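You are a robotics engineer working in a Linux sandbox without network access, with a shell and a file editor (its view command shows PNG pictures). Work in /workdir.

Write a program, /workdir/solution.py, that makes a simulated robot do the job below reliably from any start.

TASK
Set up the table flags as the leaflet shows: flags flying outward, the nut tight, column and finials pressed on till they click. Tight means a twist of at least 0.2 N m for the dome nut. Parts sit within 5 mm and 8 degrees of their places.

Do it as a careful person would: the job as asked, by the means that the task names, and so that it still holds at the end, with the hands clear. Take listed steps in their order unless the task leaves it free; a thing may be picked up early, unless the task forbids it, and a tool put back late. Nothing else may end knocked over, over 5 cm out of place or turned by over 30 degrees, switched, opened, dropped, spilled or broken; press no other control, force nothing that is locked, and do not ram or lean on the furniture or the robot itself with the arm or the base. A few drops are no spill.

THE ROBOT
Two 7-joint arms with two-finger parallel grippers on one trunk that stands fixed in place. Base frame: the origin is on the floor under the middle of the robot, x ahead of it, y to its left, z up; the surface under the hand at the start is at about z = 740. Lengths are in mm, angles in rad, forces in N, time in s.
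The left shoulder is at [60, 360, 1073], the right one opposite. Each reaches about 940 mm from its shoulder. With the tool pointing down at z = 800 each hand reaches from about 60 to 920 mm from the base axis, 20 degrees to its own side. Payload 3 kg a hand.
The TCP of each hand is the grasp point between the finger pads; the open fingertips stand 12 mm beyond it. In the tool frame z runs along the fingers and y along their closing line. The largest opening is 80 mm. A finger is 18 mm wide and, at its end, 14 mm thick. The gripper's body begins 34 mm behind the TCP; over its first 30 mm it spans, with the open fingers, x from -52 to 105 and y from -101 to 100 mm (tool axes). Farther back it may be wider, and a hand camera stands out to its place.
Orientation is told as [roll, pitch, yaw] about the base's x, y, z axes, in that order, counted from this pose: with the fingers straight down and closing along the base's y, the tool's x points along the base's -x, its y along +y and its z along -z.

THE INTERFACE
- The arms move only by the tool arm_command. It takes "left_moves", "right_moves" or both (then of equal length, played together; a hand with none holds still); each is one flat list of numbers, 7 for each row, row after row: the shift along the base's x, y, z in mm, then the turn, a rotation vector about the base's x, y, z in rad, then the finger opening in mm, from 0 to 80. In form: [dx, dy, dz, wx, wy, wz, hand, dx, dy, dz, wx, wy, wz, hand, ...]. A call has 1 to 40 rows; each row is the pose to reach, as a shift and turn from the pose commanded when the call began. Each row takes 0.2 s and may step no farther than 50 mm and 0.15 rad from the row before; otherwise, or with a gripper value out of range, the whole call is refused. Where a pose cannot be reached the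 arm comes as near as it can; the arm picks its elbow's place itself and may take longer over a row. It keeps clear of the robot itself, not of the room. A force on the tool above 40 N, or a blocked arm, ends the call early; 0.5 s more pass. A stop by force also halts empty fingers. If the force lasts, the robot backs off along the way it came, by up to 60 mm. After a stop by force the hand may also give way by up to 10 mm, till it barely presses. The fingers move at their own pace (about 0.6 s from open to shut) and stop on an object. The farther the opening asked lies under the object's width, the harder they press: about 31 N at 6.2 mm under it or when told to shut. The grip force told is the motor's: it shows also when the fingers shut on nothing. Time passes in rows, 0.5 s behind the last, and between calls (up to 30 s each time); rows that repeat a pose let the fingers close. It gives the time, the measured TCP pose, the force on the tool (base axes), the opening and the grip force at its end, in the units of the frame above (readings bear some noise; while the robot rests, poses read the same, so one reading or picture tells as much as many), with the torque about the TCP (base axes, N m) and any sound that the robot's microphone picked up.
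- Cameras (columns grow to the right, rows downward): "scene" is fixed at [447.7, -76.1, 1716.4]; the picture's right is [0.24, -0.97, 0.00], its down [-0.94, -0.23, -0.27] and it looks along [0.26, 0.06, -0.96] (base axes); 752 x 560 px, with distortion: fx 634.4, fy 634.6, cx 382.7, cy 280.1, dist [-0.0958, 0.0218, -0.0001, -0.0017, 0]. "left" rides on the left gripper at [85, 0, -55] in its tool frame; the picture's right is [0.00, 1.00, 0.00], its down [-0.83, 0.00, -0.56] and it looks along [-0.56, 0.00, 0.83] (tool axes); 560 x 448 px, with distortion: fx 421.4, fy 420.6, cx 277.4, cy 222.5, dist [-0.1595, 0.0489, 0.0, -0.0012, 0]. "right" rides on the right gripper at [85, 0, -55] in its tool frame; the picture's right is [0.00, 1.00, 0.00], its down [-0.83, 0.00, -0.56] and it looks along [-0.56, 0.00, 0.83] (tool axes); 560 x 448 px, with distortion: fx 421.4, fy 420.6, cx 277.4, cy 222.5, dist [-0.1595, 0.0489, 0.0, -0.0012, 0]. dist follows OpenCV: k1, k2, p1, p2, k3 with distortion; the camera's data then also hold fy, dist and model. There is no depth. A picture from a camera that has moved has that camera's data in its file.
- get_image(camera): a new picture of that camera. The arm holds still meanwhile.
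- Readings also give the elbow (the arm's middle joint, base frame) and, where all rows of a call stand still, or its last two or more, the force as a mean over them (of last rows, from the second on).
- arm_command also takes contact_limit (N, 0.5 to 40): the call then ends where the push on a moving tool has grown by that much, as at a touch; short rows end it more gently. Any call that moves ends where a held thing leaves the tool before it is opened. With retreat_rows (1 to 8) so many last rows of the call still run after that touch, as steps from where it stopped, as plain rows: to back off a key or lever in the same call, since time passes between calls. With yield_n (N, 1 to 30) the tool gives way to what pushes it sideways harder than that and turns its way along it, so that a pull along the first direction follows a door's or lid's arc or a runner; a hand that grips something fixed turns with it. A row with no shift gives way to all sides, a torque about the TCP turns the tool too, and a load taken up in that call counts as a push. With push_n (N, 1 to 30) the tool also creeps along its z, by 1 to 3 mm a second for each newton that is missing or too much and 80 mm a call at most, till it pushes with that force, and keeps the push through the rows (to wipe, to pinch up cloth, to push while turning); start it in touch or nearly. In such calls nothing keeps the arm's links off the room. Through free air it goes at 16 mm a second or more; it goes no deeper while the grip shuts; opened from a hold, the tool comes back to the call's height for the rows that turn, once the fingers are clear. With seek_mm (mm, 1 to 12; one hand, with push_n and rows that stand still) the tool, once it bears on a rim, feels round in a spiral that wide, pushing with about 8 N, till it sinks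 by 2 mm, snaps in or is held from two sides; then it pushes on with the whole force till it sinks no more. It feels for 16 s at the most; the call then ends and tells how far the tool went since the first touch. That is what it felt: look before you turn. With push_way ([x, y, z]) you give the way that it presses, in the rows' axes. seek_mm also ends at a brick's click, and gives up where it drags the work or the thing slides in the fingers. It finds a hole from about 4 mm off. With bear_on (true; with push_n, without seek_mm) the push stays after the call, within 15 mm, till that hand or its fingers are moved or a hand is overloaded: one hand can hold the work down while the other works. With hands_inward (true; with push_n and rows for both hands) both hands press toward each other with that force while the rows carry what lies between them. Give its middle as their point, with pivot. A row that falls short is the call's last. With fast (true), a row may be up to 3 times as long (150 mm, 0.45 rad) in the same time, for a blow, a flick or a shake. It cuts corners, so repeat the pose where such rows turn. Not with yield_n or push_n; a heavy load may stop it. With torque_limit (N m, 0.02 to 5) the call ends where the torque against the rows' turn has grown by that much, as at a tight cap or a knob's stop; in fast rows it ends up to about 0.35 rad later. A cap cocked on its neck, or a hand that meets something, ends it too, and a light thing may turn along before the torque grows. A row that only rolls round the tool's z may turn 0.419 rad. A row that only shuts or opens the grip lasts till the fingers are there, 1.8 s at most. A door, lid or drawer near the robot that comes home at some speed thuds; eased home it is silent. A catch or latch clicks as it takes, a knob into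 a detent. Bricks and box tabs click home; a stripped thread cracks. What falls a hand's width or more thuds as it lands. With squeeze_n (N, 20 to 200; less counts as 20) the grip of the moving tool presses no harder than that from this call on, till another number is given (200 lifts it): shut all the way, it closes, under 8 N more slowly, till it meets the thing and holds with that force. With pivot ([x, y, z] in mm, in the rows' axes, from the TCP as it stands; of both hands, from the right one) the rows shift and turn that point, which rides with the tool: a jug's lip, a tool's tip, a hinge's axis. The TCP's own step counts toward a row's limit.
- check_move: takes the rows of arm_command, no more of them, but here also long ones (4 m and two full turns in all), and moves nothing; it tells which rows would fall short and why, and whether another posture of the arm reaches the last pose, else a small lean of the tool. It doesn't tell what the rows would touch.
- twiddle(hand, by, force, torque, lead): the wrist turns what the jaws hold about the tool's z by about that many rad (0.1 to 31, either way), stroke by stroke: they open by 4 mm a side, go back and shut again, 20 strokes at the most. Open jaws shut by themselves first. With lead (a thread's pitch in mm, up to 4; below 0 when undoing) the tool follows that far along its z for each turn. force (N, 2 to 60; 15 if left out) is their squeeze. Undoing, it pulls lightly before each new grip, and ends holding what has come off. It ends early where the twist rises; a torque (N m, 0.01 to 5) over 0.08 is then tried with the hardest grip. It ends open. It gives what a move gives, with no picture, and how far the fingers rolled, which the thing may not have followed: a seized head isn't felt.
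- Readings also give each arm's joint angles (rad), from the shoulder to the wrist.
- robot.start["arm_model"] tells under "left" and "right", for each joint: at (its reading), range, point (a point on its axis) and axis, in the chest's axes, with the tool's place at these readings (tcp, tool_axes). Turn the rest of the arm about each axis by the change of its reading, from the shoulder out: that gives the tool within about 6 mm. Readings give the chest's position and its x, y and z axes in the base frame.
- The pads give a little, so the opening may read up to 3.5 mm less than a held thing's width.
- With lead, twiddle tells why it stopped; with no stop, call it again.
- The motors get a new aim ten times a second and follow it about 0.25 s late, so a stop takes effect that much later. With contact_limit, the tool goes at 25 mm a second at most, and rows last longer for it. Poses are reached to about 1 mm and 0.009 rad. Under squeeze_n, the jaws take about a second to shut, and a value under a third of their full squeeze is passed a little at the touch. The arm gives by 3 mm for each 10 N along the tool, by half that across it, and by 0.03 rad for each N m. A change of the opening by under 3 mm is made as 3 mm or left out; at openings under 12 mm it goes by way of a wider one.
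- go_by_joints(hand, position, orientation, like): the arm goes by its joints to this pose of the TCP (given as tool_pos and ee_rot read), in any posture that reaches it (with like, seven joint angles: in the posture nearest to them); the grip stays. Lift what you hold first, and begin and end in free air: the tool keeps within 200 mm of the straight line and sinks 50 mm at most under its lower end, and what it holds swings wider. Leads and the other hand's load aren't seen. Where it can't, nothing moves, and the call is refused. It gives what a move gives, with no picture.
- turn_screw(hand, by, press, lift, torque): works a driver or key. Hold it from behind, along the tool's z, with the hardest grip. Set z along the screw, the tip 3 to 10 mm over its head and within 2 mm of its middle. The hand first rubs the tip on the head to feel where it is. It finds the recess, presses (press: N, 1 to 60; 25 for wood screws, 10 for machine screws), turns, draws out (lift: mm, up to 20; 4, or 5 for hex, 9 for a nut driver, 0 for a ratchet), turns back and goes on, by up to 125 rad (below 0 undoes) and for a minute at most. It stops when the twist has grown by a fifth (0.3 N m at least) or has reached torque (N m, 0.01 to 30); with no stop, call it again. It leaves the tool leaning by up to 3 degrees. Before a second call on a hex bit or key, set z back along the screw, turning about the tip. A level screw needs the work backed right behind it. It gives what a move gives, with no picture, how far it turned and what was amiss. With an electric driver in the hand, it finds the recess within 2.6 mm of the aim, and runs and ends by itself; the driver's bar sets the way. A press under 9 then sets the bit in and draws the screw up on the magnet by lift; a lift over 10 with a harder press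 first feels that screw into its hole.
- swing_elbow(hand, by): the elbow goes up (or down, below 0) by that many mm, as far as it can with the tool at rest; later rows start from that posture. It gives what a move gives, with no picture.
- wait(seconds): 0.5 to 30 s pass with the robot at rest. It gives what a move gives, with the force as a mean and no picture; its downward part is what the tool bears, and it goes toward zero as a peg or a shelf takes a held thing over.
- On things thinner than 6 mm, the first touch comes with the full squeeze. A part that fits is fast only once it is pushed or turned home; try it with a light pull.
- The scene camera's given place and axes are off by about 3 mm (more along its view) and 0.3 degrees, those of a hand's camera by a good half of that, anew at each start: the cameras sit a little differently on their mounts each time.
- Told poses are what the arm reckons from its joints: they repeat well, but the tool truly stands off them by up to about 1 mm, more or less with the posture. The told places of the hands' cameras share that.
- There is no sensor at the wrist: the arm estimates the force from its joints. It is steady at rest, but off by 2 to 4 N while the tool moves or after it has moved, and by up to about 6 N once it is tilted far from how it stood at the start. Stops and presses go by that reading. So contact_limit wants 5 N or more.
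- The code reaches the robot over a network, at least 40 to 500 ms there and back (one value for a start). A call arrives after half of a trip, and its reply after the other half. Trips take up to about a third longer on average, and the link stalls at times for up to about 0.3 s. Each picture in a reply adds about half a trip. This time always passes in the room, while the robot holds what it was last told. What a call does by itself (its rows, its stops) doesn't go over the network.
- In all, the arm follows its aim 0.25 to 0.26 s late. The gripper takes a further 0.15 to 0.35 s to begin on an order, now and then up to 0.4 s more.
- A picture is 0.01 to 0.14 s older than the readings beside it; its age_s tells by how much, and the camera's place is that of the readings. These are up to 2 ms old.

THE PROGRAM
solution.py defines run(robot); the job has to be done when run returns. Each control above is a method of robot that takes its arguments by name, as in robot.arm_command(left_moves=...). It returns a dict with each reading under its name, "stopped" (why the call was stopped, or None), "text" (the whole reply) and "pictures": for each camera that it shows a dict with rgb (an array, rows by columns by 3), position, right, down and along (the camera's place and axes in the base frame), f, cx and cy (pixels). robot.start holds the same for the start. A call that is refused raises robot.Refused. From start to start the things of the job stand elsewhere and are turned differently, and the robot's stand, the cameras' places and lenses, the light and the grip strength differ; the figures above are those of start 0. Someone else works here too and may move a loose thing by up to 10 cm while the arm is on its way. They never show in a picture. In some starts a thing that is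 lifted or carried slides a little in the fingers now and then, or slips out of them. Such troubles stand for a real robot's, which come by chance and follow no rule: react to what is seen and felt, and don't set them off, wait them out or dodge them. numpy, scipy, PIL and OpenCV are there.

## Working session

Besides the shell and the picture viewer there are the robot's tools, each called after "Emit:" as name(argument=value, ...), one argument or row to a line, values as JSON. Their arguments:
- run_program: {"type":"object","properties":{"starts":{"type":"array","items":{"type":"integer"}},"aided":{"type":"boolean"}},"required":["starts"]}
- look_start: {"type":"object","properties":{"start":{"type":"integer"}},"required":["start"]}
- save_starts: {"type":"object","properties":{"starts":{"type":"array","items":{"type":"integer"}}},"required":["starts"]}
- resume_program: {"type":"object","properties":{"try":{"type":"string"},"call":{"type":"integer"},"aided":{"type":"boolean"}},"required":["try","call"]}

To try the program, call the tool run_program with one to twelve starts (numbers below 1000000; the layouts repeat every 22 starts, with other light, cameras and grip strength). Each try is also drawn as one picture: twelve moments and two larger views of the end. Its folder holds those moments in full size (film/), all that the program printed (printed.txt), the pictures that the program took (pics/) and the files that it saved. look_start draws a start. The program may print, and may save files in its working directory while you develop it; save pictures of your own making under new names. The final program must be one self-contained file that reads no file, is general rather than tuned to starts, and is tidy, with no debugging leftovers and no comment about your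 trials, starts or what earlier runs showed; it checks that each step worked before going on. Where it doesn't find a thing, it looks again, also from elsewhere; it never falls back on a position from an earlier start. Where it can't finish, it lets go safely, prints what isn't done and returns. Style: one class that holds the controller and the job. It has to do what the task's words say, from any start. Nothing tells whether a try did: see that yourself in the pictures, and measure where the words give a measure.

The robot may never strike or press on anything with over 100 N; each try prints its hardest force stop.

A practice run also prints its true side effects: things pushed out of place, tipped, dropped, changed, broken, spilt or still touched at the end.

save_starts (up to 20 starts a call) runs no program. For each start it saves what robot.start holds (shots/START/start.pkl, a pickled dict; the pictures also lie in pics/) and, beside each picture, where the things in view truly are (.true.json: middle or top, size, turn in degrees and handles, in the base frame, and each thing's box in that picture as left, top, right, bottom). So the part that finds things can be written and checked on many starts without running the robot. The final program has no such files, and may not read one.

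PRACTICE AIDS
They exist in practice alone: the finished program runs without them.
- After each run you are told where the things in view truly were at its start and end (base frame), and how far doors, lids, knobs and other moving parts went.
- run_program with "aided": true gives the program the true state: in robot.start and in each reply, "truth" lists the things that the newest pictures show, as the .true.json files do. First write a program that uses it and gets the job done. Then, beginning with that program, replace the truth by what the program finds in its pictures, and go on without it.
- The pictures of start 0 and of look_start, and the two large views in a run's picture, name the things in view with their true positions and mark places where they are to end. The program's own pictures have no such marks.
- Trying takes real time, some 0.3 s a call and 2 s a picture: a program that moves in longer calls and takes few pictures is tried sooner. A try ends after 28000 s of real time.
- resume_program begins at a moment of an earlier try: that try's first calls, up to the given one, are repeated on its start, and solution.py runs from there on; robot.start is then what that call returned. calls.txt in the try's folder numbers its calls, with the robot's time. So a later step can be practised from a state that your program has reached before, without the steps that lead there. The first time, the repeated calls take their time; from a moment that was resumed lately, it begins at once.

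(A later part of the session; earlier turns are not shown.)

```bash
cd /workdir && cat src/g_job.py | tail -n +331
```

```text
            raise Mishap("the nut has slid in the fingers")
        support = self.seat(thing)[0]
        if not self.refresh(support, views):
            raise Mishap(f"the {support.name} is not where it was")
        return self.seat(thing)[1] @ spin

    def lower(self, hand, thing, seat):
        """Feels the held thing down onto its seat, and returns how far above it the thing stopped."""
        mouth = HANDLING[thing.kind].mouth
        for height in (mouth + 8, mouth + 5, mouth + 3):
            self.idle = self.push(hand, seat[:3, 2])
            if self.feel(hand, seat @ shift(z=height) @ inv(thing.grip), 9):
                return (inv(seat) @ thing.pose)[2, 3]
        self.idle = self.push(hand, seat[:3, 2])
        end = 3 if thing.kind == "sign" else -1.5
        for height, step in ((mouth - 5, 1), (5, 4 if mouth > 30 else 1), (end, 1)):
            if height < (inv(seat) @ thing.pose)[2, 3] and self.feel(hand, seat @ shift(z=height) @ inv(thing.grip), 7, step):
                break
        return (inv(seat) @ thing.pose)[2, 3]

    def press(self, hand, thing, seat, most):
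        """Presses the held thing along its seat's axis with growing force, and tells whether it clicked."""
        axis = seat[:3, 2]
        for _ in range(30):
            force = self.push(hand, axis) - self.idle
            if "snap" in self.heard or force > most or (inv(seat) @ thing.pose)[2, 3] < -4:
                break
            self.send(hand, [shift(*-(1.5 if force < most - 6 else 0.7) * axis) @ self.tool[hand]])
        return "snap" in self.heard

    def insert(self, hand, thing, spin):
        """Puts the held thing into its seat, feeling round where it lands on the rim, and returns the seat."""
        handling = HANDLING[thing.kind]
        for attempt, (along, across) in enumerate(TRIALS):
            if attempt % 5 == 0:
                seat = self.line_up(hand, thing, spin)
            closing = self.tool[hand][:3, 1]
            aim = shift(*along * np.cross(closing, seat[:3, 2]) + across * closing) @ seat
            above, self.heard = aim @ shift(z=handling.mouth + 12) @ inv(thing.grip), ""
            self.mind_forearm(hand, aim @ inv(thing.grip))
            if self.lower(hand, thing, aim) > handling.home:
                self.press(hand, thing, aim, 8)
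            is_in = (inv(aim) @ thing.pose)[2, 3] <= handling.home
            if not is_in:
                self.glide(hand, above)
            elif thing.kind in TIP_SPOTS:
                return aim
            if self.refit_grip(hand, thing, [self.photograph(hand)]) \
                    and (not is_in or norm((inv(aim) @ thing.pose)[:2, 3]) > 8):
                self.feel(hand, above, 15, 4)
                raise Mishap(f"the {thing.name} has slid in the fingers")
            if is_in:
                return aim
        raise Mishap(f"the {thing.name} does not go in")

    def roll(self, hand, angle, step=22, sink=0, **options):
        """Turns the upright tool clockwise as it sinks, and returns how far it came and whether it was stopped."""
        start, rows = self.tool[hand], int(abs(angle) / step) + 1
        stopped = self.send(hand, [shift(z=-share * sink) @ start @ turn(z=share * angle)
                                   for share in np.arange(1, rows + 1) / rows], **options)
        return self.attitude(hand, start)[1] - self.attitude(hand, self.tool[hand])[1], stopped

    def screw_on(self, hand):
        """Runs the nut in the fingers down its thread, stroke by stroke, till it has thrice borne the twist."""
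        top = self.tool[hand][:3, 3] + min(self.turned, THREAD) / 360 * UP
        middle = self.attitude(hand, self.tool[hand])[2] - 45 * SIDE[hand]
        most, stops = max(self.turned, THREAD) + 500, 0
        while stops < 3:
            if self.reading[hand + "_width"] < 15:
                self.turned = 0
                raise self.lose(self.things["nut"], "has come off its thread")
            if self.turned > most:
                raise Mishap("the nut does not get tight")
            room = self.attitude(hand, self.tool[hand])[1] - (middle - 138)
            if stops or room < 30:
                self.set_fingers(hand, 36)
                back = 20 if stops and room < 240 else 276 - room
                self.roll(hand, -back)
                room += back
                self.glide(hand, shift(*top - min(self.turned, THREAD) / 360 * UP) @ turn(z=middle - 138 + room) @ DOWN)
                self.set_fingers(hand, 0)
            slack = THREAD - 100 - self.turned
            angle, step = (min(room, slack), 22) if slack > 20 and not stops else (min(room, 60), 3)
            angle, stopped = self.roll(hand, angle, step, angle / 360, torque_limit=TWIST)
            self.turned, stops = self.turned + angle, (stops + 1) * stopped
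        if self.turned < THREAD - 500:
            raise Mishap("the nut jams on its thread")
        self.tight = True

    def tighten(self, hand=None):
        """Screws the nut tight, with the hand that is on it or else with a new grip."""
        if hand is None:
            nut = self.things["nut"]
            nut.pose = self.seat(nut)[1] @ shift(z=max(THREAD - self.turned, 0) / 360 + 0.5)
            plan = self.plan_fitting(nut)
            if plan is None:
                raise Mishap("no hand can get at the nut")
            self.grip(nut, plan)
            hand = plan.hand
        try:
            self.screw_on(hand)
        finally:
            self.let_go(hand, HANDLING["nut"].opening, shift(z=42) @ self.tool[hand])
        self.look_at_stand()

    def install(self, thing):
        """Fits a part to the stand, or moves it to where that can be done."""
        plan = self.plan_fitting(thing)
        if plan is None:
            self.set_aside(thing)
            return
        hand, spin = plan.hand, inv(self.seat(thing)[1]) @ plan.target
        self.pick(thing, plan)
        seat = self.insert(hand, thing, spin)
        clicked = thing.kind not in ("column", "finial") or self.press(hand, thing, seat, 32)
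        axis = seat[:3, 2]
        self.ease_off(hand, axis, self.idle)
        if not clicked and not self.feel(hand, shift(*25 * axis) @ self.tool[hand], 5, 1):
            raise Mishap(f"the {thing.name} does not click")
        self.held[hand] = thing.grip = None
        thing.on, thing.pose = self.seat(thing)
        thing.fitted = True
        if thing.kind == "nut":
            self.tighten(hand)
            return
        self.let_go(hand, 13 if thing.kind == "sign" else HANDLING[thing.kind].opening, shift(*42 * axis) @ self.tool[hand])
        if not self.refresh(thing, [self.photograph(hand)]):
            raise self.lose(thing, "is not in its place")

    def straighten(self, flag):
        """Turns a flag outward by shutting the fingers on its cloth where the cloth should be."""
        seat, points, options = self.seat(flag)[1], self.obstacles([flag]), []
        for hand, yaw, tilt in product(HANDS, (0, 180), (-24, -12, 0, 12, 24)):
            tool = seat @ shift(42, 0, 75) @ turn(y=tilt) @ turn(z=yaw) @ DOWN
            gap = self.clearance(hand, tool, 76, points)
            options.append((self.strain(hand, tool) - min(gap, 15) if gap > 2 else np.inf, hand, tool))
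        cost, hand, tool = min(options, key=first)
        if cost == np.inf:
            raise Mishap(f"no hand can turn the {flag.name}")
        self.travel(hand, tool @ shift(z=-45), opening=76)
        if not self.feel(hand, tool, 6, 4):
            self.set_fingers(hand, 4)
        self.let_go(hand, 40, tool @ shift(z=-45))

    # ---------------------------------------------------------------------- the job

    def stray_flags(self):
        """The fitted flags that do not fly outward."""
        flags = [self.things[hand + " flag"] for hand in HANDS]
        return [flag for flag in flags if flag.fitted and abs(heading((inv(self.seat(flag)[1]) @ flag.pose)[:, 0])) > 5]

    def give_up_hold(self, thing):
        """Gets a thing out of the hand: onto a free place if that can be done, else right where it is."""
        hand = self.holding(thing)
        if self.giver:
            self.giver = None
            self.glide(hand, self.upright(hand, self.tool[hand]))
        elif thing.kind != "base" and thing.tries < 5 and self.plan_aside(thing):
            self.set_aside(thing)
            return
        self.lay_down(hand)

    def advance(self):
        """Does the next thing that there is to do, and tells whether the job is done."""
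        base, due, held = self.things["base"], self.due(), self.held["left"] or self.held["right"]
        if self.site is None:
            left, right = (self.things[hand + " finial"] for hand in HANDS)
            left.pose, right.pose = sorted((left.pose, right.pose), key=lambda pose: -pose[1, 3])
            self.site = self.choose_site()
        if self.things["column"].fitted:
            self.site = base.pose
        placed = norm((base.pose - self.site)[:2, 3]) < 6 and norm(rotation_vector(inv(self.site) @ base.pose)) < 5
        if held and (held.tries > 2 or held is base):
            self.give_up_hold(held)
        elif held:
            (self.install if placed and held is due else self.set_aside)(held)
        elif fallen := next(filter(self.lies, self.known()), None):
            self.hold_out(fallen)
        elif self.things["nut"].fitted and not self.tight:
            self.tighten()
        elif awkward := self.awkward_part():
            self.set_aside(awkward)
        elif not placed:
            self.place_base()
        elif due:
            self.install(due)
        else:
            self.look_at_stand()
            for flag in self.stray_flags():
                self.straighten(flag)
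            return not self.stray_flags()
        return False

    def look_again(self):
        """Finds out how things stand, at the start or after a mishap."""
        held = self.held["left"] or self.held["right"]
        if not held:
            if self.giver:
                giver, self.giver = self.giver, None
                self.withdraw(giver.hand)
            self.survey()
        elif self.giver:
            self.park(OTHER[self.giver.hand])
        elif held is self.due() and held.tries < 3:
            self.look_at_stand()

    def clear_hands(self):
        """Lets go of what is held and parks both hands."""
        for hand in sorted(HANDS, key=lambda hand: self.held[hand] is not None):
            for _ in range(4):
                try:
                    if self.held[hand]:
                        self.held[hand].tries += 2
                        self.give_up_hold(self.held[hand])
                    self.park(hand)
                    break
                except (Mishap, self.robot.Refused) as mishap:
                    print(mishap)

    def run(self):
        unsure, mishaps = True, Counter()
        try:
            for _ in range(70):
                try:
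                    if unsure:
                        self.look_again()
                    unsure = False
                    if self.advance():
                        break
                except (Mishap, self.robot.Refused) as mishap:
                    print(mishap)
                    unsure = True
                    mishaps[str(mishap)] += 1
                    for thing in filter(None, self.held.values()):
                        thing.tries += 1
                    if mishaps[str(mishap)] > 4:
                        break
        finally:
            self.clear_hands()
        undone = [f"the {name} is not fitted" for name in STEPS if not self.things[name].fitted]
        undone += ["the nut is not tight"] * (not self.tight)
        undone += [f"the {flag.name} does not fly outward" for flag in self.stray_flags()]
        print("Not done: " + ", ".join(undone) if undone else "The table flags are set up.")
```

```bash
cd /workdir && cat src/d_room.py src/e_move.py
```

```text
    # ------------------------------------------------------------ room and reach

    def known(self, but=()):
        return [t for t in self.things.values() if t.pose is not None and all(t is not other for other in but)]

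    def obstacles(self, but=()):
        """Points on all known things, and on a fence before whatever stands to the left of the kit."""
        clouds = [carry(t.pose, t.points) for t in self.known(but)]
        edge = max([450] + [carry(t.pose, t.points)[:, 1].max() + 30 for t in self.known() if t.kind == "holder"])
        fence = np.r_[grid(x=(200, 20), z=(90, 15))[:, :3] + [820, edge, TABLE + 90],
                      grid(x=(200, 20), y=(80, 20))[:, :3] + [820, edge + 80, TABLE + 180]]
        return np.asfortranarray(np.concatenate([fence, *clouds] + ([self.giver.points] if self.giver else [])))

    def holding(self, thing):
        """The hand that holds the thing, or None."""
        return next((hand for hand in HANDS if self.held[hand] is thing), None)

    @staticmethod
    def hand_boxes(hand):
        return np.sort(HAND_BOXES * [1, SIDE[hand], 1], axis=1)

    @staticmethod
    def finger_boxes(width):
        half = width / 2
        boxes = np.array([[[-9.5, half, -7], [9.5, half + 14, 12]], [[-12, half, -34], [12, half + 27, -7]]])
        return np.r_[boxes, np.sort(boxes * [1, -1, 1], axis=1)]

    @staticmethod
    def box_gaps(points, boxes):
        """How far each point is from the nearest of the boxes; below 0 inside."""
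        out = np.array([np.maximum(boxes[:, :1, i] - points[:, i], points[:, i] - boxes[:, 1:, i]) for i in range(3)])
        return (np.sqrt(np.square(np.maximum(out, 0)).sum(0)) + np.minimum(out.max(0), 0)).min(0)

    def gaps_to(self, thing, points):
        return self.box_gaps(carry(inv(thing.pose), points), thing.boxes)

    def least_gap(self, boxes, pose, points, most=30):
        """How near the points come to the boxes at this pose, or most if they stay farther off."""
        local = pose[:3, :3].T @ (points.T - pose[:3, 3:])
        near = ((local > boxes[:, 0].min(0)[:, None] - most) & (local < boxes[:, 1].max(0)[:, None] + most)).all(0)
        return self.box_gaps(local[:, near].T, boxes).min(initial=most)

    @staticmethod
    def attitude(hand, tool):
        """The tool's lean from straight down as a rotation vector, its yaw as the wrist counts it, and its bearing."""
        axis = np.array([tool[1, 2], -tool[0, 2], 0])
        lean = unit(axis) * np.degrees(np.arctan2(norm(axis), -tool[2, 2]))
        bearing = heading(tool[:3, 3] - SHOULDER[hand])
        middle = bearing - 45 * SIDE[hand]
        return lean, middle + wrap(heading(-(turn(*-lean) @ tool)[:, 0]) - middle), bearing

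    def upright(self, hand, tool):
        """The pose without its lean."""
        return shift(*tool[:3, 3]) @ turn(z=self.attitude(hand, tool)[1]) @ DOWN

    def way(self, hand, start, goal):
        """The way between two poses as a function of its shares, with its length and its angle."""
        (lean, yaw, _), (end_lean, end_yaw, _) = self.attitude(hand, start), self.attitude(hand, goal)
        span = np.r_[goal[:3, 3] - start[:3, 3], end_lean - lean]

        def at(share):
            return motion(np.r_[start[:3, 3], lean] + share * span) @ turn(z=yaw + share * (end_yaw - yaw)) @ DOWN
        return at, norm(span[:3]), norm(span[3:]) + abs(end_yaw - yaw)

    @staticmethod
    def posture(hand, tool, roll=None):
        """How the arm stands for a pose of the tool and an angle of the last joint.

        Plans go by the angle that puts the wrist straight between shoulder and tool.
        """
        axis, flange = tool[:3, 2], carry(tool, [0, 0, -WRIST_BACK]) - SHOULDER[hand]
        across = np.array([-flange[1], flange[0], 0]) @ tool[:3, :3] / np.hypot(*flange[:2])
        angle = np.arctan2(*across[:2]) if roll is None else -SIDE[hand] * np.radians(roll)
        ahead, hinge = np.array([[-np.cos(angle), np.sin(angle)], [np.sin(angle), np.cos(angle)]]) @ tool[:3, :2].T
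        wrist = flange - WRIST_ASIDE * ahead
        stretch = norm(wrist)
        cosine = (FOREARM ** 2 + stretch ** 2 - UPPER_ARM ** 2) / (2 * FOREARM * stretch)
        splay = np.arccos(min(cosine, 1)) + np.radians(FOREARM_CRANK)
        skew = np.arcsin(wrist @ hinge / stretch)
        bend = np.arctan2(wrist @ ahead, wrist @ axis) - np.arccos(min(np.cos(splay) / np.cos(skew), 1))
        return Record(wrist=wrist + SHOULDER[hand], forearm=np.cos(bend) * axis + np.sin(bend) * ahead,
                      inward=-SIDE[hand] * hinge, stretch=stretch, bend=np.degrees(bend), swing=abs(skew) / splay,
                      roll=wrap(45 - SIDE[hand] * np.degrees(angle)) - 45, sideways=abs(np.degrees(np.arcsin(across[2]))))

    def linkage(self, hand, joints):
        """The tool's pose at these joint angles in rad, and how each joint shifts and turns it."""
        model = self.robot.start["arm_model"][hand]
        pose, points, axes = shift(*self.reading["chest position"]), [], []
        for point, axis, angle in zip(model["point"], model["axis"], np.degrees(joints - model["at"])):
            points.append(carry(pose, point))
            axes.append(pose[:3, :3] @ axis)
            pose = pose @ motion([*point, *np.multiply(angle, axis)]) @ inv(shift(*point))
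        pose = pose @ np.r_[np.c_[np.transpose(model["tool_axes"]), model["tcp"]], SAME[3:]]
        return pose, np.c_[np.cross(axes, pose[:3, 3] - points), np.degrees(axes)].T

    def strain(self, hand, tool, slack=0):
        """How awkward a pose is for the arm; infinite if it is out of reach."""
        arm = self.posture(hand, tool)
        if not (230 < arm.stretch < 717.5 + slack / 2 and arm.bend > -15 - slack and arm.swing < 0.6 + slack / 50
                and arm.sideways < min(10 + max(arm.bend, 0) / 2, 40) + slack):
            return np.inf
        _, yaw, bearing = self.attitude(hand, tool)
        if abs(yaw - bearing + 45 * SIDE[hand]) > 148 + slack:
            return np.inf
        return max(0, (arm.stretch - 650) / 12, (arm.stretch - 690) / 2.5) + abs(yaw - bearing) / 90 + arm.sideways / 15

    def clearance(self, hand, tool, width, points, load=None):
        """How near the arm comes to the points or the table; the load is a held thing's boxes and grip."""
        body = self.hand_boxes(hand)
        gaps = [self.least_gap(np.r_[body, self.finger_boxes(width)], tool, points),
                (body * tool[2, :3]).min(1).sum(1).min() + tool[2, 3] - TABLE]
        if load:
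            gaps.append(self.least_gap(load[0], tool @ load[1], points))
        return min(*gaps, self.arm_gap(hand, tool, points))

    def arm_gap(self, hand, tool, points, roll=None):
        """How near wrist and forearm come to the points."""
        arm = self.posture(hand, tool, roll)
        forearm = arm.wrist - np.outer(range(0, 250, 50), arm.forearm)
        balls = np.r_[carry(tool, WRIST_BALLS), forearm, forearm + 75 * arm.inward]
        near = ((points > balls.min(0) - 90) & (points < balls.max(0) + 90)).all(1)
        return (cdist(points[near], balls) - np.repeat([51, 62, 64], 5)).min(initial=30)

    def clear_share(self, hand, goal):
        """The share of the way to a pose that the arm can go before the posture it drifts into costs it room."""
        at, length, angle = self.way(hand, self.tool[hand], goal)
        joints, points = self.joints(hand), self.obstacles(self.held.values())
        steps = int(length / 10 + angle / 1.5) + 1
        for step in range(steps):
            tool = at((step + 1) / steps)
            pose, effect = self.linkage(hand, joints)
            joints += np.linalg.pinv(effect) @ np.r_[(tool - pose)[:3, 3], rotation_vector(tool @ inv(pose))]
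            gap = self.arm_gap(hand, tool, points, np.degrees(joints[6]))
            if gap < 11 and gap < self.arm_gap(hand, tool, points) - 3:
                return max(step, 1) / steps
        return np.inf

    def is_free(self, hand, start, goal, spare_at):
        """Whether the way between two poses is within reach and has room to spare."""
        at, length, angle = self.way(hand, start, goal)
        share = 1.0
        while share > 0:
            tool = at(share)
            spare = spare_at(tool) if self.strain(hand, tool, slack=10) < np.inf else -1
            if spare < 0:
                return False
            share -= (spare + 6) / (length + 2.2 * angle + 1)
        return True

    def detours(self, hand, trees, ceiling):
        """Poses to try on the way: first those above both ends, then ones near any pose reached so far."""
        ends = [tree[0][0] for tree in trees]
        for rise, end in product((0, 16, 60, 120, 200, 280, 360), ends):
            yield shift(z=min(rise, ceiling - end[2, 3])) @ end
        random = np.random.default_rng(0)
        for _ in range(1500 if ceiling > LOW else 150):
            tree = min(trees, key=len)
            pose = tree[-1 - int(len(tree) * random.random() ** 2)][-1]
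            size = random.choice([8, 25, 70])
            lean, yaw, _ = self.attitude(hand, pose)
            place = pose[:3, 3] + size * (random.normal(size=3) + 0.6 * (UP + unit(SHOULDER[hand] - pose[:3, 3])))
            if ceiling > LOW:
                lean = lean * (1 - size / 150) + size / 10 * random.normal(size=3) * [1, 1, 0]
            place[2] = np.clip(place[2], min(end[2, 3] for end in ends), ceiling)
            yield motion([*place, *lean]) @ turn(z=yaw + size / 3 * random.normal()) @ DOWN

    def route(self, hand, start, goal, width, points, load=None, ceiling=1200):
        """The poses of a free way to the goal, or None. Away from its ends it keeps above the small parts."""
        corners = np.array([[0, 0, 12.0]])
        if load:
            corners = carry(load[1], [corner for box in load[0] for corner in product(*box.T)])

        def measure(tool):
            return np.array([self.clearance(hand, tool, width, points, load), carry(tool, corners)[:, 2].min() - TABLE])

        def spare_at(tool):
            wanted = [most] + [had - [1.5, 4] + [0.08 * norm((tool - end)[:3, 3]), 0.5 * norm((tool - end)[:2, 3])]
                               for end, had in ends]
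            return (measure(tool) - np.min(wanted, 0)).min()

        def apart(pose, path):
            return norm((pose - path[-1]) * [90, 90, 90, 1])

        most, least = ((14, 75), BRUSH - 2) if ceiling > LOW else ((7, 4), 6)
        ends = [(end, measure(end)) for end in (start, goal)]
        if ends[1][1][0] < least:
            return None
        if norm((goal - start)[:2, 3]) < 80:
            most = most[0], min(had[1] for _, had in ends) - 4
        trees = [[start]], [[goal]]
        for pose in self.detours(hand, trees, ceiling):
            joined = []
            for tree in trees:
                path = min(tree, key=partial(apart, pose))
                if self.is_free(hand, path[-1], pose, spare_at):
                    tree.append(path + [pose])
                    joined.append(tree[-1])
            if len(joined) == 2:
                ahead, path = joined[0][1:] + joined[1][-2::-1], [start]
                while ahead:
                    skip = next(i for i in reversed(range(len(ahead)))
                                if i == 0 or self.is_free(hand, path[-1], ahead[i], spare_at))
                    path.append(ahead[skip])
                    ahead = ahead[skip + 1:]
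                return path[1:]
        return None

    # --------------------------------------------------------------- choosing grips

    @staticmethod
    def spins(thing):
        """The turns that leave the gripped part of a thing as it is."""
        if thing.kind == "base":
            return [SAME]
        return [turn(z=yaw) for yaw in np.arange(0, 360, 360 if thing.kind == "sign" else max(thing.period, 15))]

    def grasps(self, thing, rough=False):
        """The ways to hold a thing, each as a cost and the tool's pose in the thing's frame.

        Rough ones do for moving a thing about the table, but not for fitting it.
        """
        yaws = {"base": (0, 90, 180, 270), "flag": (-18, 18, 162, 198), "sign": (0, 180)}.get(thing.kind, (0,))
        spots = [(0, shift(*HANDLING[thing.kind].spot) @ turn(z=yaw), 0) for yaw in yaws]
        spots += [(cost, move @ spot, 0) for cost, move in OTHER_SPOTS.get(thing.kind, ()) for _, spot, _ in spots]
        if rough:
            spots += [(4 + spot[2, 3] / 20, spot @ turn(z=yaw), 7) for spot, yaws in TIP_SPOTS.get(thing.kind, ())
                      for yaw in yaws]
        floor = 18 if thing.kind == "base" else 0
        result = []
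        for (cost, spot, corner), tilt in product(spots, np.arange(-50, 51, 2.5 if rough else 10)):
            grasp = spot @ turn(y=tilt) @ shift(corner * np.sin(np.radians(tilt)), 0, 5.5) @ DOWN
            lowest = carry(grasp, [[9.5, 0, 12], [-9.5, 0, 12]])[:, 2].min()
            grasp = shift(z=max(0, floor + 1.5 - lowest)) @ grasp
            if self.least_gap(HAND_BOXES, grasp, thing.points) > 2:
                result.append((cost + abs(tilt) / 4, grasp))
        return sorted(result, key=first)

    @staticmethod
    def side_grasps(thing, rough=False):
        """The same for a thing that lies. Rough ones leave no room for the other hand."""
        lying, result = LYING[thing.kind], []
        moves = [shift(x) @ turn(z=yaw) for x in (0, *lying.shifts) for yaw in (0, 180)] if rough else [SAME]
        for spot, move, tilt in product(lying.spots, moves, range(-30, 31, 10) if rough else range(-20, 21, 5)):
            rise = 9.5 * abs(np.sin(np.radians(tilt)))
            if rise < lying.reach * (0.9 if rough else 0.45) or abs(tilt) <= 10:
                result.append((3 * rise, spot @ move @ shift(z=rise - lying.reach) @ turn(y=tilt) @ shift(z=12) @ DOWN))
        return sorted(result, key=first)

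    def lies(self, thing):
        return thing.kind in LYING and bool(thing.pose[2, 2] < 0.7)

    def opening_for(self, thing):
        return (LYING if self.lies(thing) else HANDLING)[thing.kind].opening

    def easiest(self, hand, thing, poses, grasp, points, lift, bound):
        """The cost and the pose that suit the arm best, if it holds the thing so there and lift mm above."""
        best = bound, None
        opening = self.opening_for(thing)
        for pose in poses:
            tool = pose @ grasp
            raised = shift(*lift * self.way_up(pose)) @ tool
            tip = tool[2, 3] + 12 * tool[2, 2] - np.abs(tool[2, :2]) @ [9, opening / 2 + 10]
            strain, squeeze = 0, 0 if tip > TABLE - 3 else np.inf
            for at in (tool, raised, tool @ shift(z=-25), (tool + raised) / 2):
                strain = max(strain, self.strain(hand, at, slack=0 if at is tool else 4))
                if strain + squeeze < best[0]:
                    gap = self.clearance(hand, at, opening, points)
                    squeeze = max(squeeze, np.interp(gap, (BRUSH, 4, 16), (24, 6, 0), left=np.inf))
                if strain + squeeze >= best[0]:
                    break
            else:
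                best = strain + squeeze, pose
        return best

    def drawn_back(self, hand, tool, thing):
        """The pose behind that of the tool at a thing, as far back as there is room."""
        points, opening = self.obstacles([thing]), self.opening_for(thing)
        return max((tool @ shift(z=-back) for back in (45, 35, 25)),
                   key=lambda pose: min(10, self.clearance(hand, pose, opening, points)))

    def plan(self, thing, targets, hands=HANDS, lift=20, grasps=None, ignore=()):
        """The best hand and grip to take a thing from where it is to one of the targets, or None."""
        best = Record(cost=np.inf)
        giver, here = self.giver, self.obstacles([thing])
        with self.imagining():
            self.giver = None
            there = self.obstacles([thing, *ignore])
        sources = [thing.pose @ spin for spin in self.spins(thing)]
        targets = [target @ spin for target in targets for spin in self.spins(thing)]
        if giver:
            hands = [OTHER[giver.hand]]
        elif self.holding(thing):
            hands, grasps = [self.holding(thing)], [(0, inv(thing.grip))]
        for (cost, grasp), hand in product(grasps or self.grasps(thing), hands):
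            taking, source = (0, thing.pose) if self.held[hand] is thing else \
                self.easiest(hand, thing, sources, grasp, here, self.lift_out(thing), best.cost - cost)
            if source is None:
                continue
            putting, target = self.easiest(hand, thing, targets, grasp, there, lift, best.cost - cost - taking)
            if target is not None:
                best = Record(cost=cost + taking + putting, hand=hand, grasp=grasp, source=source, target=target)
        return best if best.cost < np.inf else None

    @staticmethod
    def way_up(pose):
        """The direction in which a thing is lifted."""
        return pose[:3, 2] if pose[2, 2] > 0.95 else UP

    @staticmethod
    def lift_out(thing):
        """How far a thing has to be raised to be free of what it stands in."""
        return {"pole": 36, "flag": 46, "sign": 22, "base": 9}.get(thing.kind, 12)

    # ------------------------------------------------------------------- moving

    def set_tool(self, hand, tool):
        self.tool[hand] = tool
        if self.held[hand]:
            self.held[hand].pose = tool @ self.held[hand].grip

    def note(self, reply):
        """Takes in the readings of a reply."""
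        self.reading = reply
        self.heard += "".join(line for line in reply["text"].splitlines() if line.startswith("heard"))
        for hand in HANDS:
            tool = shift(*reply[hand + "_tool_pos"] + self.offset[hand])
            tool[:3, :3] = Rotation.from_euler("xyz", reply[hand + "_ee_rot"]).as_matrix()
            self.set_tool(hand, tool @ DOWN)

    def send(self, hand, poses, **options):
        """Moves the tool through the poses, a row each, and tells whether something stopped it."""
        start = self.tool[hand]
        rows = [[*(pose - start)[:3, 3], *np.radians(rotation_vector(pose @ inv(start))), self.opening[hand]]
                for pose in poses]
        self.note(self.robot.arm_command(**{hand + "_moves": np.ravel(rows).tolist()}, **options))
        thing = self.held[hand]
        if thing and (self.reading[hand + "_width"] < 2.5 or "left the tool" in str(self.reading["stopped"])):
            raise self.lose(thing, "slipped out of the fingers")
        return bool(self.reading["stopped"])

    def glide(self, hand, goal, pace=1.0):
        """Moves straight to a pose, easing in and out."""
        at, length, angle = self.way(hand, self.tool[hand], goal)
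        rows = max(length / 28, angle / 4.8, np.sqrt(length) / 2) / pace
        legs = int(rows // 38) + 1
        eased = 0.5 - 0.5 * np.cos(np.linspace(0, np.pi, int(rows / legs) + 3)[1:])
        for leg in range(legs):
            drift = self.tool[hand] @ inv(at(leg / legs))
            if self.send(hand, [drift @ at((leg + share) / legs) for share in eased]):
                raise Mishap(f"the {hand} arm was stopped on its way")
        if norm((self.tool[hand] - goal)[:3, 3]) > 12:
            raise Mishap(f"the {hand} arm fell short")

    def feel(self, hand, goal, limit=7, step=2.0):
        """Moves slowly to a pose nearby, and tells whether it touched something on the way."""
        at, length, angle = self.way(hand, self.tool[hand], goal)
        rows = int(min(max(length / step, angle / 3), 39)) + 1
        return self.send(hand, [at((i + 1) / rows) for i in range(rows)], contact_limit=limit)

    def set_fingers(self, hand, opening):
        if opening != self.opening[hand]:
            self.opening[hand] = opening
            self.send(hand, [self.tool[hand]] * 2)

    def travel(self, hand, goal, ceiling=1200, opening=None):
        """Takes the hand to a pose round all known things, after parking the other hand."""
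        other = OTHER[hand]
        if goal is not PARK[hand] and not self.giver and norm((self.tool[other] - PARK[other])[:3, 3]) > 20:
            self.park(other)
        thing = self.held[hand]
        if opening is not None:
            self.set_fingers(hand, opening)
        path = self.route(hand, self.tool[hand], goal, self.reading[hand + "_width"], self.obstacles([thing]),
                          thing and (thing.boxes, thing.grip), ceiling)
        if path is None:
            raise Mishap(f"the {hand} arm has no free way")
        for pose in path:
            while (share := self.mind_forearm(hand, pose)) < 1:
                self.glide(hand, self.way(hand, self.tool[hand], pose)[0](share), 0.7)
            self.glide(hand, pose, 0.7 if thing else 1)

    def park(self, hand):
        """Takes a hand out of the way, and its arm back to its first posture."""
        self.travel(hand, PARK[hand])
        if self.joints(hand)[1] > 0:
            self.glide(hand, UNWIND[hand])
            self.take_posture(hand, UNWOUND)
            self.glide(hand, PARK[hand])
        self.align_arm(hand)

    def joints(self, hand):
        return np.array(self.reading[hand + "_joint angles"])

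    def take_posture(self, hand, joints):
        self.note(self.robot.go_by_joints(hand=hand, position=self.reading[hand + "_tool_pos"],
                                          orientation=self.reading[hand + "_ee_rot"], like=joints.tolist()))

    def align_arm(self, hand):
        """Swings the elbow, with the tool at rest, into the posture that the plans go by."""
        for _ in range(15):
            miss = np.radians(self.posture(hand, self.tool[hand]).roll) - self.joints(hand)[6]
            if abs(miss) < 0.015:
                return
            swing = np.linalg.svd(self.linkage(hand, self.joints(hand))[1])[2][6]
            self.take_posture(hand, self.joints(hand) + swing * np.clip(miss / swing[6], -0.3, 0.3))

    def mind_forearm(self, hand, goal):
        """Aligns the arm if the way to a pose calls for that, and returns which share of the way is clear then."""
        if self.clear_share(hand, goal) > 1:
            return 1
        self.align_arm(hand)
        return self.clear_share(hand, goal)

    def withdraw(self, hand):
        """Takes a hand that points sideways back to its parking place."""
        self.glide(hand, self.tool[hand] @ shift(z=-60), 0.6)
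        self.glide(hand, shift(*PARK[hand][:3, 3] - self.tool[hand][:3, 3]) @ self.tool[hand] @ shift(z=110))
        self.glide(hand, PARK[hand])
        self.park(hand)

    def push(self, hand, axis):
        """With what force the tool presses against the axis."""
        return np.dot(self.reading[hand + "_force"], axis)
```

```bash
cd /workdir && cat src/c_vision.py; cat build.sh lg.sh; cat devrun.py; cat sub.py
```

```text
    # ---------------------------------------------------------------- pictures

    def photograph(self, hand):
        """A view from the hand's camera, with the pose of the tool that it was taken from."""
        picture = self.robot.get_image(camera=hand)["pictures"][hand]
        told = shift(*picture["position"])
        told[:3, :3] = Rotation.from_matrix(np.c_[picture["right"], picture["down"], picture["along"]]).as_matrix()
        tool = told @ inv(MOUNT)
        self.offset[hand] = tool[:3, 3] - self.reading[hand + "_tool_pos"]
        self.set_tool(hand, tool)
        view = Record(hand=hand, tool=tool, pose=tool @ self.mount[hand], rgb=picture["rgb"].astype(np.float32),
                      focal=np.array([picture["f"], picture.get("fy", picture["f"])]),
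                      centre=np.array([picture["cx"], picture["cy"]]), dist=picture.get("dist", np.zeros(5)),
                      width=self.reading[hand + "_width"])
        if hand in self.table_colour:
            self.develop(view)
        return view

    @staticmethod
    def project(view, points, camera=None):
        camera = view.pose if camera is None else camera
        local = (points - camera[:3, 3]) @ camera[:3, :3]
        x, y = (np.clip(local[..., i] / np.maximum(local[..., 2], 1), -3, 3) for i in (0, 1))
        k1, k2, p1, p2, k3 = view.dist
        r = x * x + y * y
        gain = 1 + r * (k1 + r * (k2 + r * k3)) + 2 * (p1 * y + p2 * x)
        return np.stack([x * gain + p2 * r, y * gain + p1 * r], -1) * view.focal + view.centre

    @staticmethod
    def lookup(image, pixels):
        """The image's values at the nearest pixels."""
        height, width = image.shape[:2]
        pixels = (pixels + 0.5).astype(int)
        return image[pixels[..., 1].clip(0, height - 1), pixels[..., 0].clip(0, width - 1)]

    @staticmethod
    def profiles(image, pixels, normals, reach):
        """The image's slope across edges, every half pixel."""
        steps = np.arange(-reach - 1, reach + 1.1, 0.5)
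        values = 0
        for aside in (-1.5, 0, 1.5):
            at = (pixels + aside * normals[:, ::-1] * [-1, 1])[:, None] + normals[:, None] * steps[:, None]
            values = values + cv2.remap(image, at.astype(np.float32), None, cv2.INTER_CUBIC,
                                        borderMode=cv2.BORDER_REPLICATE) / 3
        return steps[1:-1], values[:, 2:] - values[:, :-2]

    def calibrate(self, hand, views):
        """Finds how the camera sits from the open pads in its pictures, and its colour cast from the table."""
        spans = np.repeat(PAD_EDGES[:, 1] - PAD_EDGES[:, 0], 12, 0)
        points = np.repeat(PAD_EDGES[:, 0], 12, 0) + spans * np.tile(np.linspace(0, 1, 12), 4)[:, None]
        points, spans = np.r_[points, points * [1, -1, 1]], np.r_[spans, spans * [-1, 1, -1]]
        grey = cv2.GaussianBlur(np.mean([np.sqrt(v.rgb.mean(2) + 10) for v in views], 0), (0, 0), 0.8)
        lens = views[0]
        ways = self.project(lens, points + 0.01 * spans, MOUNT) - self.project(lens, points, MOUNT)
        normals = unit(ways[:, ::-1] * [1, -1])
        shifts = grid(x=(6, 0.5), y=(6, 0.5), z=(6, 0.5))[:, :3]
        pixels = self.project(lens, points - shifts[:, None], MOUNT)
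        contrast = self.lookup(grey, pixels + 2 * normals) - self.lookup(grey, pixels - 2 * normals)
        mount = shift(*shifts[np.tanh(contrast / 2).mean(1).argmax()]) @ MOUNT
        free = np.eye(6)[[0, 1, 2, 5]]
        for _ in range(5):
            pixels = self.project(lens, points, mount)
            steps, slopes = self.profiles(grey, pixels, normals, 3)
            peaks = np.maximum(slopes - 0.6 * slopes.max(1, keepdims=True), 0) + 1e-9
            misses = (peaks * steps).sum(1) / peaks.sum(1)
            weights = slopes.max(1).clip(0, 0.6) / np.sqrt(0.3 + np.abs(misses))
            effect = np.stack([((self.project(lens, points, mount @ m) - pixels) * normals).sum(1) * 10
                               for m in motion(0.1 * free)], 1)
            mount = mount @ motion(np.linalg.lstsq(effect * weights[:, None], misses * weights, rcond=None)[0] @ free)
        self.mount[hand] = mount
        samples = []
        for view in views:
            view.pose = view.tool @ mount
            pixels = self.project(view, grid(x=(170, 8), y=(340, 8))[:, :3] + [690, 20, TABLE])
            samples.append(self.lookup(view.rgb, pixels)[self.lookup(self.open_area(view), pixels) > 0])
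        self.table_colour[hand] = np.median(np.concatenate(samples), 0)
        for view in views:
            self.develop(view)

    def measure_table(self, views):
        """Finds the table's front edge and its right end, beyond which the floor shows."""
        def edge(line, across):
            return line[np.cumsum(self.colour_shares([("table", across[:, :3])], SAME, views, line) - 0.4).argmin()]
        front = edge(grid(x=(130, 2))[:, :3] + [550, 80, TABLE], grid(y=(250, 10)))[0]
        self.corner = np.array([front, edge(grid(y=(250, 2))[:, :3] + [front + 30, -300, TABLE], grid(x=(20, 4)))[1]])

    def inland(self, points):
        """How far the points are from the table's edges, seen from above."""
        return (points[..., :2] - self.corner).min(-1)

    def table_places(self, step):
        places = grid(x=(340, step), y=(480, step))[:, :3] + [810, 0, TABLE]
        return places[self.inland(places) > -step]

    def open_area(self, view):
        """The mask of the picture without its rim and the fingers."""
        mask = np.zeros(view.rgb.shape[:2], np.uint8)
        mask[1:-1, 1:-1] = 1
        for low, high in self.finger_boxes(view.width):
            pixels = self.project(view, carry(view.tool, list(product(*zip(low, high)))))
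            cv2.fillConvexPoly(mask, cv2.convexHull(np.round(pixels).astype(np.int32)), 0)
        return cv2.erode(mask, np.ones((5, 5), np.uint8))

    def develop(self, view):
        """Adds to a view its maps of colours and of edge directions."""
        rgb = view.rgb * (100 / self.table_colour[view.hand]).astype(np.float32)
        view.open = self.open_area(view)
        red, green, blue = cv2.split(np.log(cv2.GaussianBlur(rgb, (0, 0), 1.2) + 4))
        warm, yellow, light = red - green, green - blue, green - np.log(104)
        tint = warm + yellow
        grey = (tint > -0.55) & (tint < -0.19)
        masks = {"grey": grey, "silver": grey & (light > -0.15), "blue": tint < -0.55,
                 "red": warm > 0.42, "gold": (yellow > 0.33) & (warm < 0.35), "pale": (tint > -0.4) & (tint < -0.07),
                 "beech": (tint > 0.1) & (warm < 0.3) & (yellow < 0.33), "table": (tint > -0.14) & (light > -0.6)}
        view.colours = {name: mask * view.open for name, mask in masks.items()}
        view.tones = cv2.GaussianBlur(np.sqrt(rgb + 10), (0, 0), 0.8) @ TONES
        dx, dy = (cv2.Sobel(view.tones, -1, *order, scale=0.125) for order in ((1, 0), (0, 1)))
        xx, xy, yy = (dx * dx).sum(2), (dx * dy).sum(2), (dy * dy).sum(2)
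        view.edges = cv2.GaussianBlur(np.dstack([xx - yy, 2 * xy]) / (xx + yy + FAINT ** 2)[..., None], (0, 0), 0.8)
        view.edges = (view.edges[..., 0] + 1j * view.edges[..., 1]) * view.open

    def shrunk(self, view, times):
        """A coarser copy of a view."""
        rgb = cv2.resize(view.rgb, None, fx=1 / times, fy=1 / times, interpolation=cv2.INTER_AREA)
        view = Record(**{**vars(view), "rgb": rgb, "focal": view.focal / times, "centre": (view.centre + 0.5) / times - 0.5})
        self.develop(view)
        return view

    # ----------------------------------------------------------- finding things

    def in_sight(self, view, points, things):
        """Which points of these things no other known thing hides."""
        result = np.ones(len(points), bool)
        eye = view.pose[:3, 3]
        rays = unit(points - eye)
        for other in self.known(but=things):
            pose = view.tool @ other.grip if other is self.held[view.hand] else other.pose
            near = norm(np.cross(rays, carry(pose, other.middle) - eye), axis=1) < other.radius
            if near.any():
                back = inv(pose)
                result[near] &= ~self.hidden(other.solids, carry(back, points[near]), carry(back, eye))
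        return result

    def edges_seen(self, thing, pose, view, gap):
        """The thing's visible edge points, about gap pixels apart, their pixels, normals there and weights."""
        eye = carry(inv(pose), view.pose[:3, 3])
        points, ways, weights = self.outline(thing.solids, eye, gap * norm(eye - thing.middle) / view.focal[0])
        ahead, points = carry(pose, points + 0.1 * ways), carry(pose, points)
        keep = self.in_sight(view, points, [thing])
        pixels = self.project(view, points[keep])
        normals = unit((self.project(view, ahead[keep]) - pixels)[:, ::-1] * [1, -1])
        return points[keep], pixels, normals, weights[keep]

    def facing(self, thing, pose, views):
        """The views that have the thing in their picture."""
        points = carry(pose, thing.points[::7])
        return [view for view in views if self.lookup(view.open, self.project(view, points)).any()]

    def edge_scores(self, thing, pose, views, moves=SAME[None]):
        """How well the pictures show the thing's edges after each of the small moves, from 0 to 1."""
        total, count = np.zeros(len(moves)), 3
        for view in self.facing(thing, pose, views):
            points, _, normals, weights = self.edges_seen(thing, pose, view, np.clip(thing.radius / 12, 3, 12))
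            pixels = self.project(view, carry(moves, points))
            total += (self.lookup(view.edges, pixels) @ (weights * (normals @ [1, -1j]) ** 2)).real
            count = count + self.lookup(view.open, pixels) @ weights
        return total / count

    def colour_shares(self, marks, pose, views, shifts=np.zeros((1, 3))):
        """Which share of the marks has its colour in the pictures after each of the shifts."""
        total, count = np.zeros(len(shifts)), 0.25 * sum(len(points) for _, points in marks)
        for (colour, points), view in product(marks, views):
            pixels = self.project(view, carry(pose, points) + shifts[:, None])
            total += self.lookup(view.colours[colour], pixels).sum(1)
            count = count + self.lookup(view.open, pixels).sum(1)
        return total / count

    def judge(self, thing, pose, views):
        """How well edges and colours together show the thing at this pose, from 0 to 1."""
        hits, count = 1, 2
        mirrors_room = thing.kind == "pole" and pose[2, 2] > 0.9
        for (colour, points), view in product(thing.marks[:1] if mirrors_room else thing.marks, views):
            points = carry(pose, points)
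            pixels = self.project(view, points[self.in_sight(view, points, [thing])])
            hits += self.lookup(view.colours[colour], pixels).sum()
            count += self.lookup(view.open, pixels).sum()
        return self.edge_scores(thing, pose, views)[0] * min(1, 0.3 + 1.4 * hits / count)

    def match(self, view, pixels, normals, width):
        """How far the picture's edges are from the pixels, within about that width, and how far to trust it."""
        steps, slopes = self.profiles(view.tones, pixels, normals, int(2.5 * width + 1))
        slopes = norm(slopes, axis=2)
        before, at, after = slopes[:, :-2], slopes[:, 1:-1], slopes[:, 2:]
        peak = (at >= before) & (at > after)
        misses = steps[1:-1] + 0.25 * peak * (before - after) / np.minimum(before - 2 * at + after, -1e-6)
        trust = peak * at ** 2 / (at ** 2 + FAINT ** 2) * np.exp(-0.5 * (misses / width) ** 2)
        return (trust * misses).sum(1) / (trust.sum(1) + 1e-9), trust.max(1)

    def fit(self, things, views, frame, freedom, widths=(3, 2, 1.5, 1, 1, 1)):
        """The move that lays the things, given with their poses, on the edges in the pictures.

        The freedom tells how far they may be off along and about the axes of the frame.
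        """
        six = np.zeros(6)
        pairs = [(thing, pose, view) for thing, pose in things for view in self.facing(thing, pose, views)]
        for width in widths:
            move = frame @ motion(six) @ inv(frame)
            nudges = frame @ motion(six + 0.02 * np.eye(6)) @ inv(frame) @ inv(move)
            stiffness = np.diag(1 / np.square(freedom))
            pull = -stiffness @ six
            for thing, pose, view in pairs:
                seen = self.edges_seen(thing, move @ pose, view, 3)
                points, pixels, normals, weights = (a[self.lookup(view.open, seen[1]) > 0] for a in seen)
                if not len(points):
                    continue
                misses, trust = self.match(view, pixels, normals, width)
                weights = weights * trust
                effect = ((self.project(view, carry(nudges, points)) - pixels) * normals).sum(2) / 0.02
                stiffness += effect * weights @ effect.T
                pull += effect @ (weights * misses)
            six += np.linalg.solve(stiffness, pull)
        return frame @ motion(six) @ inv(frame)

    def best_nearby(self, thing, pose, views, frame, sixes):
        """The best edge score and pose among small motions along and about the axes of the frame."""
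        moves = frame @ motion(sixes) @ inv(frame)
        scores = self.edge_scores(thing, pose, views, moves) - 0.005 * norm(sixes, axis=1)
        return scores.max(), moves[scores.argmax()] @ pose

    def hunt(self, thing, pose, views, frame, reach, times, count=10):
        """The best score and pose within a wide reach along and about the axes of the frame, from coarse views on."""
        coarse = [self.shrunk(view, times) for view in views]
        shares = np.random.default_rng(0).uniform(-1, 1, (1000 * count, 6))
        scores = self.edge_scores(thing, pose, coarse, frame @ motion(shares * reach) @ inv(frame))
        found = []
        for _ in range(count):
            best = shares[scores.argmax()]
            scores[norm((shares - best) * np.greater(reach, 1), axis=1) < 0.3] = -1
            near = frame @ motion(best * reach)
            guess = near @ inv(frame) @ pose
            guess = self.fit([(thing, guess)], coarse, near, np.divide(reach, 2), (2, 1.5, 1)) @ guess
            guess = self.fit([(thing, guess)], views, near, np.divide(reach, 2)) @ guess
            found.append((self.judge(thing, guess, views), guess))
        return max(found, key=first)

    def likely_poses(self, thing, views, rest, places, yaws):
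        """Rows of score, x, y, z and yaw where the thing, resting so, has its colour and its surroundings don't."""
        colour, marks = thing.marks[0]
        extent = carry(rest, thing.points)
        low, high = extent.min(0) - [8, 8, 0], extent.max(0) + [8, 8, 0]
        level = max(carry(rest, marks)[:, 2].min() - 5, low[2]) if thing.radius < 50 else low[2]
        ring = [(*(low + (high - low) * [i / 3, j / 3, 0])[:2], level)
                for i, j in product(range(4), repeat=2) if i * j % 3 == 0]
        places = places[self.colour_shares([(colour, [marks.mean(0)])], rest, views, places) > 0.4]
        for other in self.known(but=[thing]):
            places = places[self.gaps_to(other, places + (low[2] + 5) * UP) > 2]
        rows = []
        for yaw in yaws:
            scores = (self.colour_shares(thing.marks, turn(z=yaw) @ rest, views, places)
                      - 0.7 * self.colour_shares([(colour, ring)], turn(z=yaw), views, places))
            rows.append(np.c_[scores, places, np.full(len(places), yaw)])
        rows = np.concatenate(rows)
        return rows[rows[:, 0] > rows[:, 0].max(initial=0) - 0.25]

    def scan(self, thing, views, rest, around=SAME, reach=np.inf, swing=180):
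        """Rough scores and poses of a thing that rests so somewhere on the table."""
        step = 3 if thing.kind == "pole" else np.clip(thing.radius / 12, 3, 8)
        places = self.table_places(step)
        places = places[(norm((places - around[:3, 3])[:, :2], axis=1) < reach) & (places[:, 0] < 950 + thing.radius)]
        rest = shift(*-carry(rest, thing.marks[0][1].mean(0))[:2]) @ rest
        notch = np.degrees(step / norm(carry(rest, thing.points)[:, :2], axis=1).max())
        half = min(swing, thing.period / 2 if abs(rest[2, 2]) > 0.99 else 180)
        rows = self.likely_poses(thing, views, rest, places, heading(around[:, 0]) + np.arange(-half, half, notch))
        fine = min(0.4 * step, 1.8)
        near = grid(x=(1.6 * step, fine), y=(1.6 * step, fine), rz=(min(half, 1.2 * notch), notch * fine / step))
        found = []
        while len(rows) and len(found) < (12 if thing.radius > 50 else 60):
            _, *place, yaw = rows[rows[:, 0].argmax()]
            found.append(self.best_nearby(thing, shift(*place) @ turn(z=yaw) @ rest, views, shift(*place), near))
            rows = rows[(norm(rows[:, 1:4] - place, axis=1) > 2.1 * step) | (np.abs(wrap(rows[:, 4] - yaw)) > 1.5 * notch)]
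        return sorted(found, key=first, reverse=True)

    def search(self, thing, views, rest=SAME, **limits):
        """The best scores and poses of a thing that rests so somewhere on the table."""
        poses = [self.fit([(thing, pose)], views, shift(*pose[:3, 3]), ON_TABLE) @ pose
                 for _, pose in self.scan(thing, views, rest, **limits)[:3]]
        return [(self.judge(thing, pose, views), pose) for pose in poses]

    def has_room(self, thing, pose):
        """Whether a thing could be at this pose without running through the table or other things."""
        points = carry(pose, thing.points[::5])
        return points[:, 2].min() > TABLE - 3 and all((self.gaps_to(other, points) < 0.5).mean() < 0.25
                                                      for other in self.known(but=[thing]) if other.kind != "leaflet")

    def search_fallen(self, thing, views, leans=(), **limits):
        """The best scores and poses of a thing that may stand, lie or lean on the table or on other things."""
        rough, found = [], []
        for (roll, pitch), lift in product([*RESTS[thing.kind], *leans], (0, 12, 18)):
            rest = turn(x=roll) @ turn(z=pitch * np.sign(roll))
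            rest = shift(z=lift - carry(rest, thing.points)[:, 2].min()) @ rest
            rough += [hit for hit in self.scan(thing, views, rest, **limits)[:9] if self.has_room(thing, hit[1])][:3]
        for _, pose in sorted(rough, key=first, reverse=True)[:12]:
            pose = self.fit([(thing, pose)], views, shift(*pose[:3, 3]), ON_TABLE) @ pose
            found.append((self.judge(thing, pose, views), pose))
        reach, times = ((8, 8, 12, 20, 20, 8), 3) if thing.kind in ("flag", "sign") else ((3, 3, 6, 15, 15, 6), 1)
        for _, pose in sorted(found, key=first, reverse=True)[:3]:
            score, pose = self.hunt(thing, pose, views, shift(*carry(pose, thing.middle)), reach, times, 4)
            found.append((0.88 * score * self.has_room(thing, pose), pose))
        return found
#!/bin/bash
cd /workdir
if [ "$1" = final ]; then (cat src/*.py; printf '\n\ndef run(robot):\n    FlagStandJob(robot).run()\n') > solution.py
else cat src/*.py devlib.py devrun.py > solution.py; fi
python3 -m py_compile solution.py && wc -l solution.py
#!/bin/bash
# lg.sh RUNPREFIX [from-pattern] [extra exclude]
grep -v "set_fingers\|locate\|stopped in row${3:+\\|$3}" runs/$1*/log.txt | cut -c1-190 | awk "/${2:-.}/{f=1} f"

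import pickle, time, traceback
np.set_printoptions(precision=1, suppress=True, linewidth=200)
class Spy:
    def __init__(s, robot):
        s.r = robot; s.start = robot.start; s.Refused = robot.Refused; s.n = 0; s.truth = robot.start.get('truth')
    def __getattr__(s, name):
        def call(**k):
            s.n += 1; r = getattr(s.r, name)(**k); s.last = r
            if 'truth' in r and name == 'get_image': s.truth = r['truth']
            ex = [x[:170] for x in r['text'].split('\n') if name != 'get_image' and not x.startswith(('left_', 'right_', 'chest', 'time', 'left joints', 'right joints', 'stops so far'))]
            if ex: log('   !', s.n, ex)
            return r
        return call
LOG = open('log.txt', 'w')
def log(*a): print(*a, file=LOG, flush=True)
_print = print
def print(*a, **k):
    _print(*a, **k)
    if not k: log('PRINT', *a)
def brief(a):
    if isinstance(a, Record): return getattr(a, 'name', None) or (f"plan({a.hand},{a.cost:.1f},tilt {np.degrees(np.arccos(np.clip(-a.grasp[2,2],-1,1))):.0f})" if hasattr(a, 'grasp') else 'rec')
    if isinstance(a, np.ndarray) and a.shape == (4, 4): return f"{a[:3,3]}/{heading(a[:,0]):.0f}"
    if isinstance(a, (list, tuple)): return '[' + ','.join(brief(x) for x in a[:2]) + ']'
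    if isinstance(a, float): return f'{a:.2f}'
    return str(a)[:40]
class Dev(FlagStandJob):
    pics = []; tag = ''
    def photograph(self, hand):
        v = super().photograph(hand)
        self.pics.append(dict(tag=self.tag, cam=hand, pic=self.robot.last['pictures'][hand], truth=self.robot.last.get('truth'), call=self.robot.n,
                              state={k: x for k, x in self.reading.items() if k not in ('pictures', 'truth', 'arm_model')},
                              poses={n: t.pose for n, t in self.things.items()}, held=self.held[hand] and self.held[hand].name))
        v.n = len(self.pics) - 1
        return v
    def errors(self, things):
        tp = true_poses(self.robot.truth); out = []
        for t in things:
            if t.pose is None or t.kind == 'leaflet': continue
            c = np.array(CENTRES[t.kind]); T = true_of(tp, t.name, t.pose)
            if T is not None and norm(carry(t.pose, c) - carry(T, c)) < 150:
                p = max(t.period, 1e-3); out.append(f"{t.name} s={t.score:.2f} err {carry(t.pose, c) - carry(T, c)} {(heading(t.pose[:,0]) - heading(T[:,0]) + p / 2) % p - p / 2:.1f}")
        return out
def traced(name, after):
    f = getattr(FlagStandJob, name)
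    def g(self, *a, **k):
        head = f"[{self.robot.n} p{len(self.pics)} t{self.reading['time']:.0f}] {name}({', '.join(map(brief, a))})"
        if not after: log(head); self.tag = name + ' ' + ' '.join(brief(x) for x in a if isinstance(x, Record))
        t = time.process_time(); r = f(self, *a, **k); t = time.process_time() - t
        if after:
            h = a[0] if a and isinstance(a[0], str) and a[0] in HANDS else None
            log('   ', head, '->', brief(r), f'{t:.1f}s' if t > 1 else '', *self.errors([x for x in a if isinstance(x, Record) and hasattr(x, 'kind')] if name.startswith(('re','loc','find')) else []),
                *([self.reading[h + '_force'], self.reading[h + '_moment'][2], self.reading[h + '_width'], self.reading[h + '_gripper_force'], self.tool[h][:3, 3]] if h else []))
        return r
    setattr(Dev, name, g)
for n in 'sweep survey pick put_down set_aside install insert place_base screw_on let_go look_at_stand hold_out withdraw straighten lay_down tighten views_of'.split():
    if hasattr(FlagStandJob, n): traced(n, False)
for n in 'refresh refit_grip refit_seat locate find_again feel lower press roll line_up choose_site set_fingers'.split():
    if hasattr(FlagStandJob, n): traced(n, True)
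def run(robot):
    job = Dev(Spy(robot))
    try: job.run()
    except Exception as e: log(traceback.format_exc()); print('FAILED', repr(e))
    finally:
        log('cpu', time.process_time()); pickle.dump(job.pics, open('pics.pkl', 'wb'))
def sub(f,a,b):
    f='src/'+[x for x in __import__('os').listdir('src') if x.startswith(f)][0] if len(f)==1 else f
    s=open(f).read(); assert s.count(a)==1,(f,a,s.count(a)); open(f,'w').write(s.replace(a,b))
def between(f,a,b,new):
    import os
    f='src/'+[x for x in os.listdir('src') if x.startswith(f)][0]; s=open(f).read(); i=s.index(a); j=s.index(b,i) if b else len(s)
    open(f,'w').write(s[:i]+new+s[j:])
```

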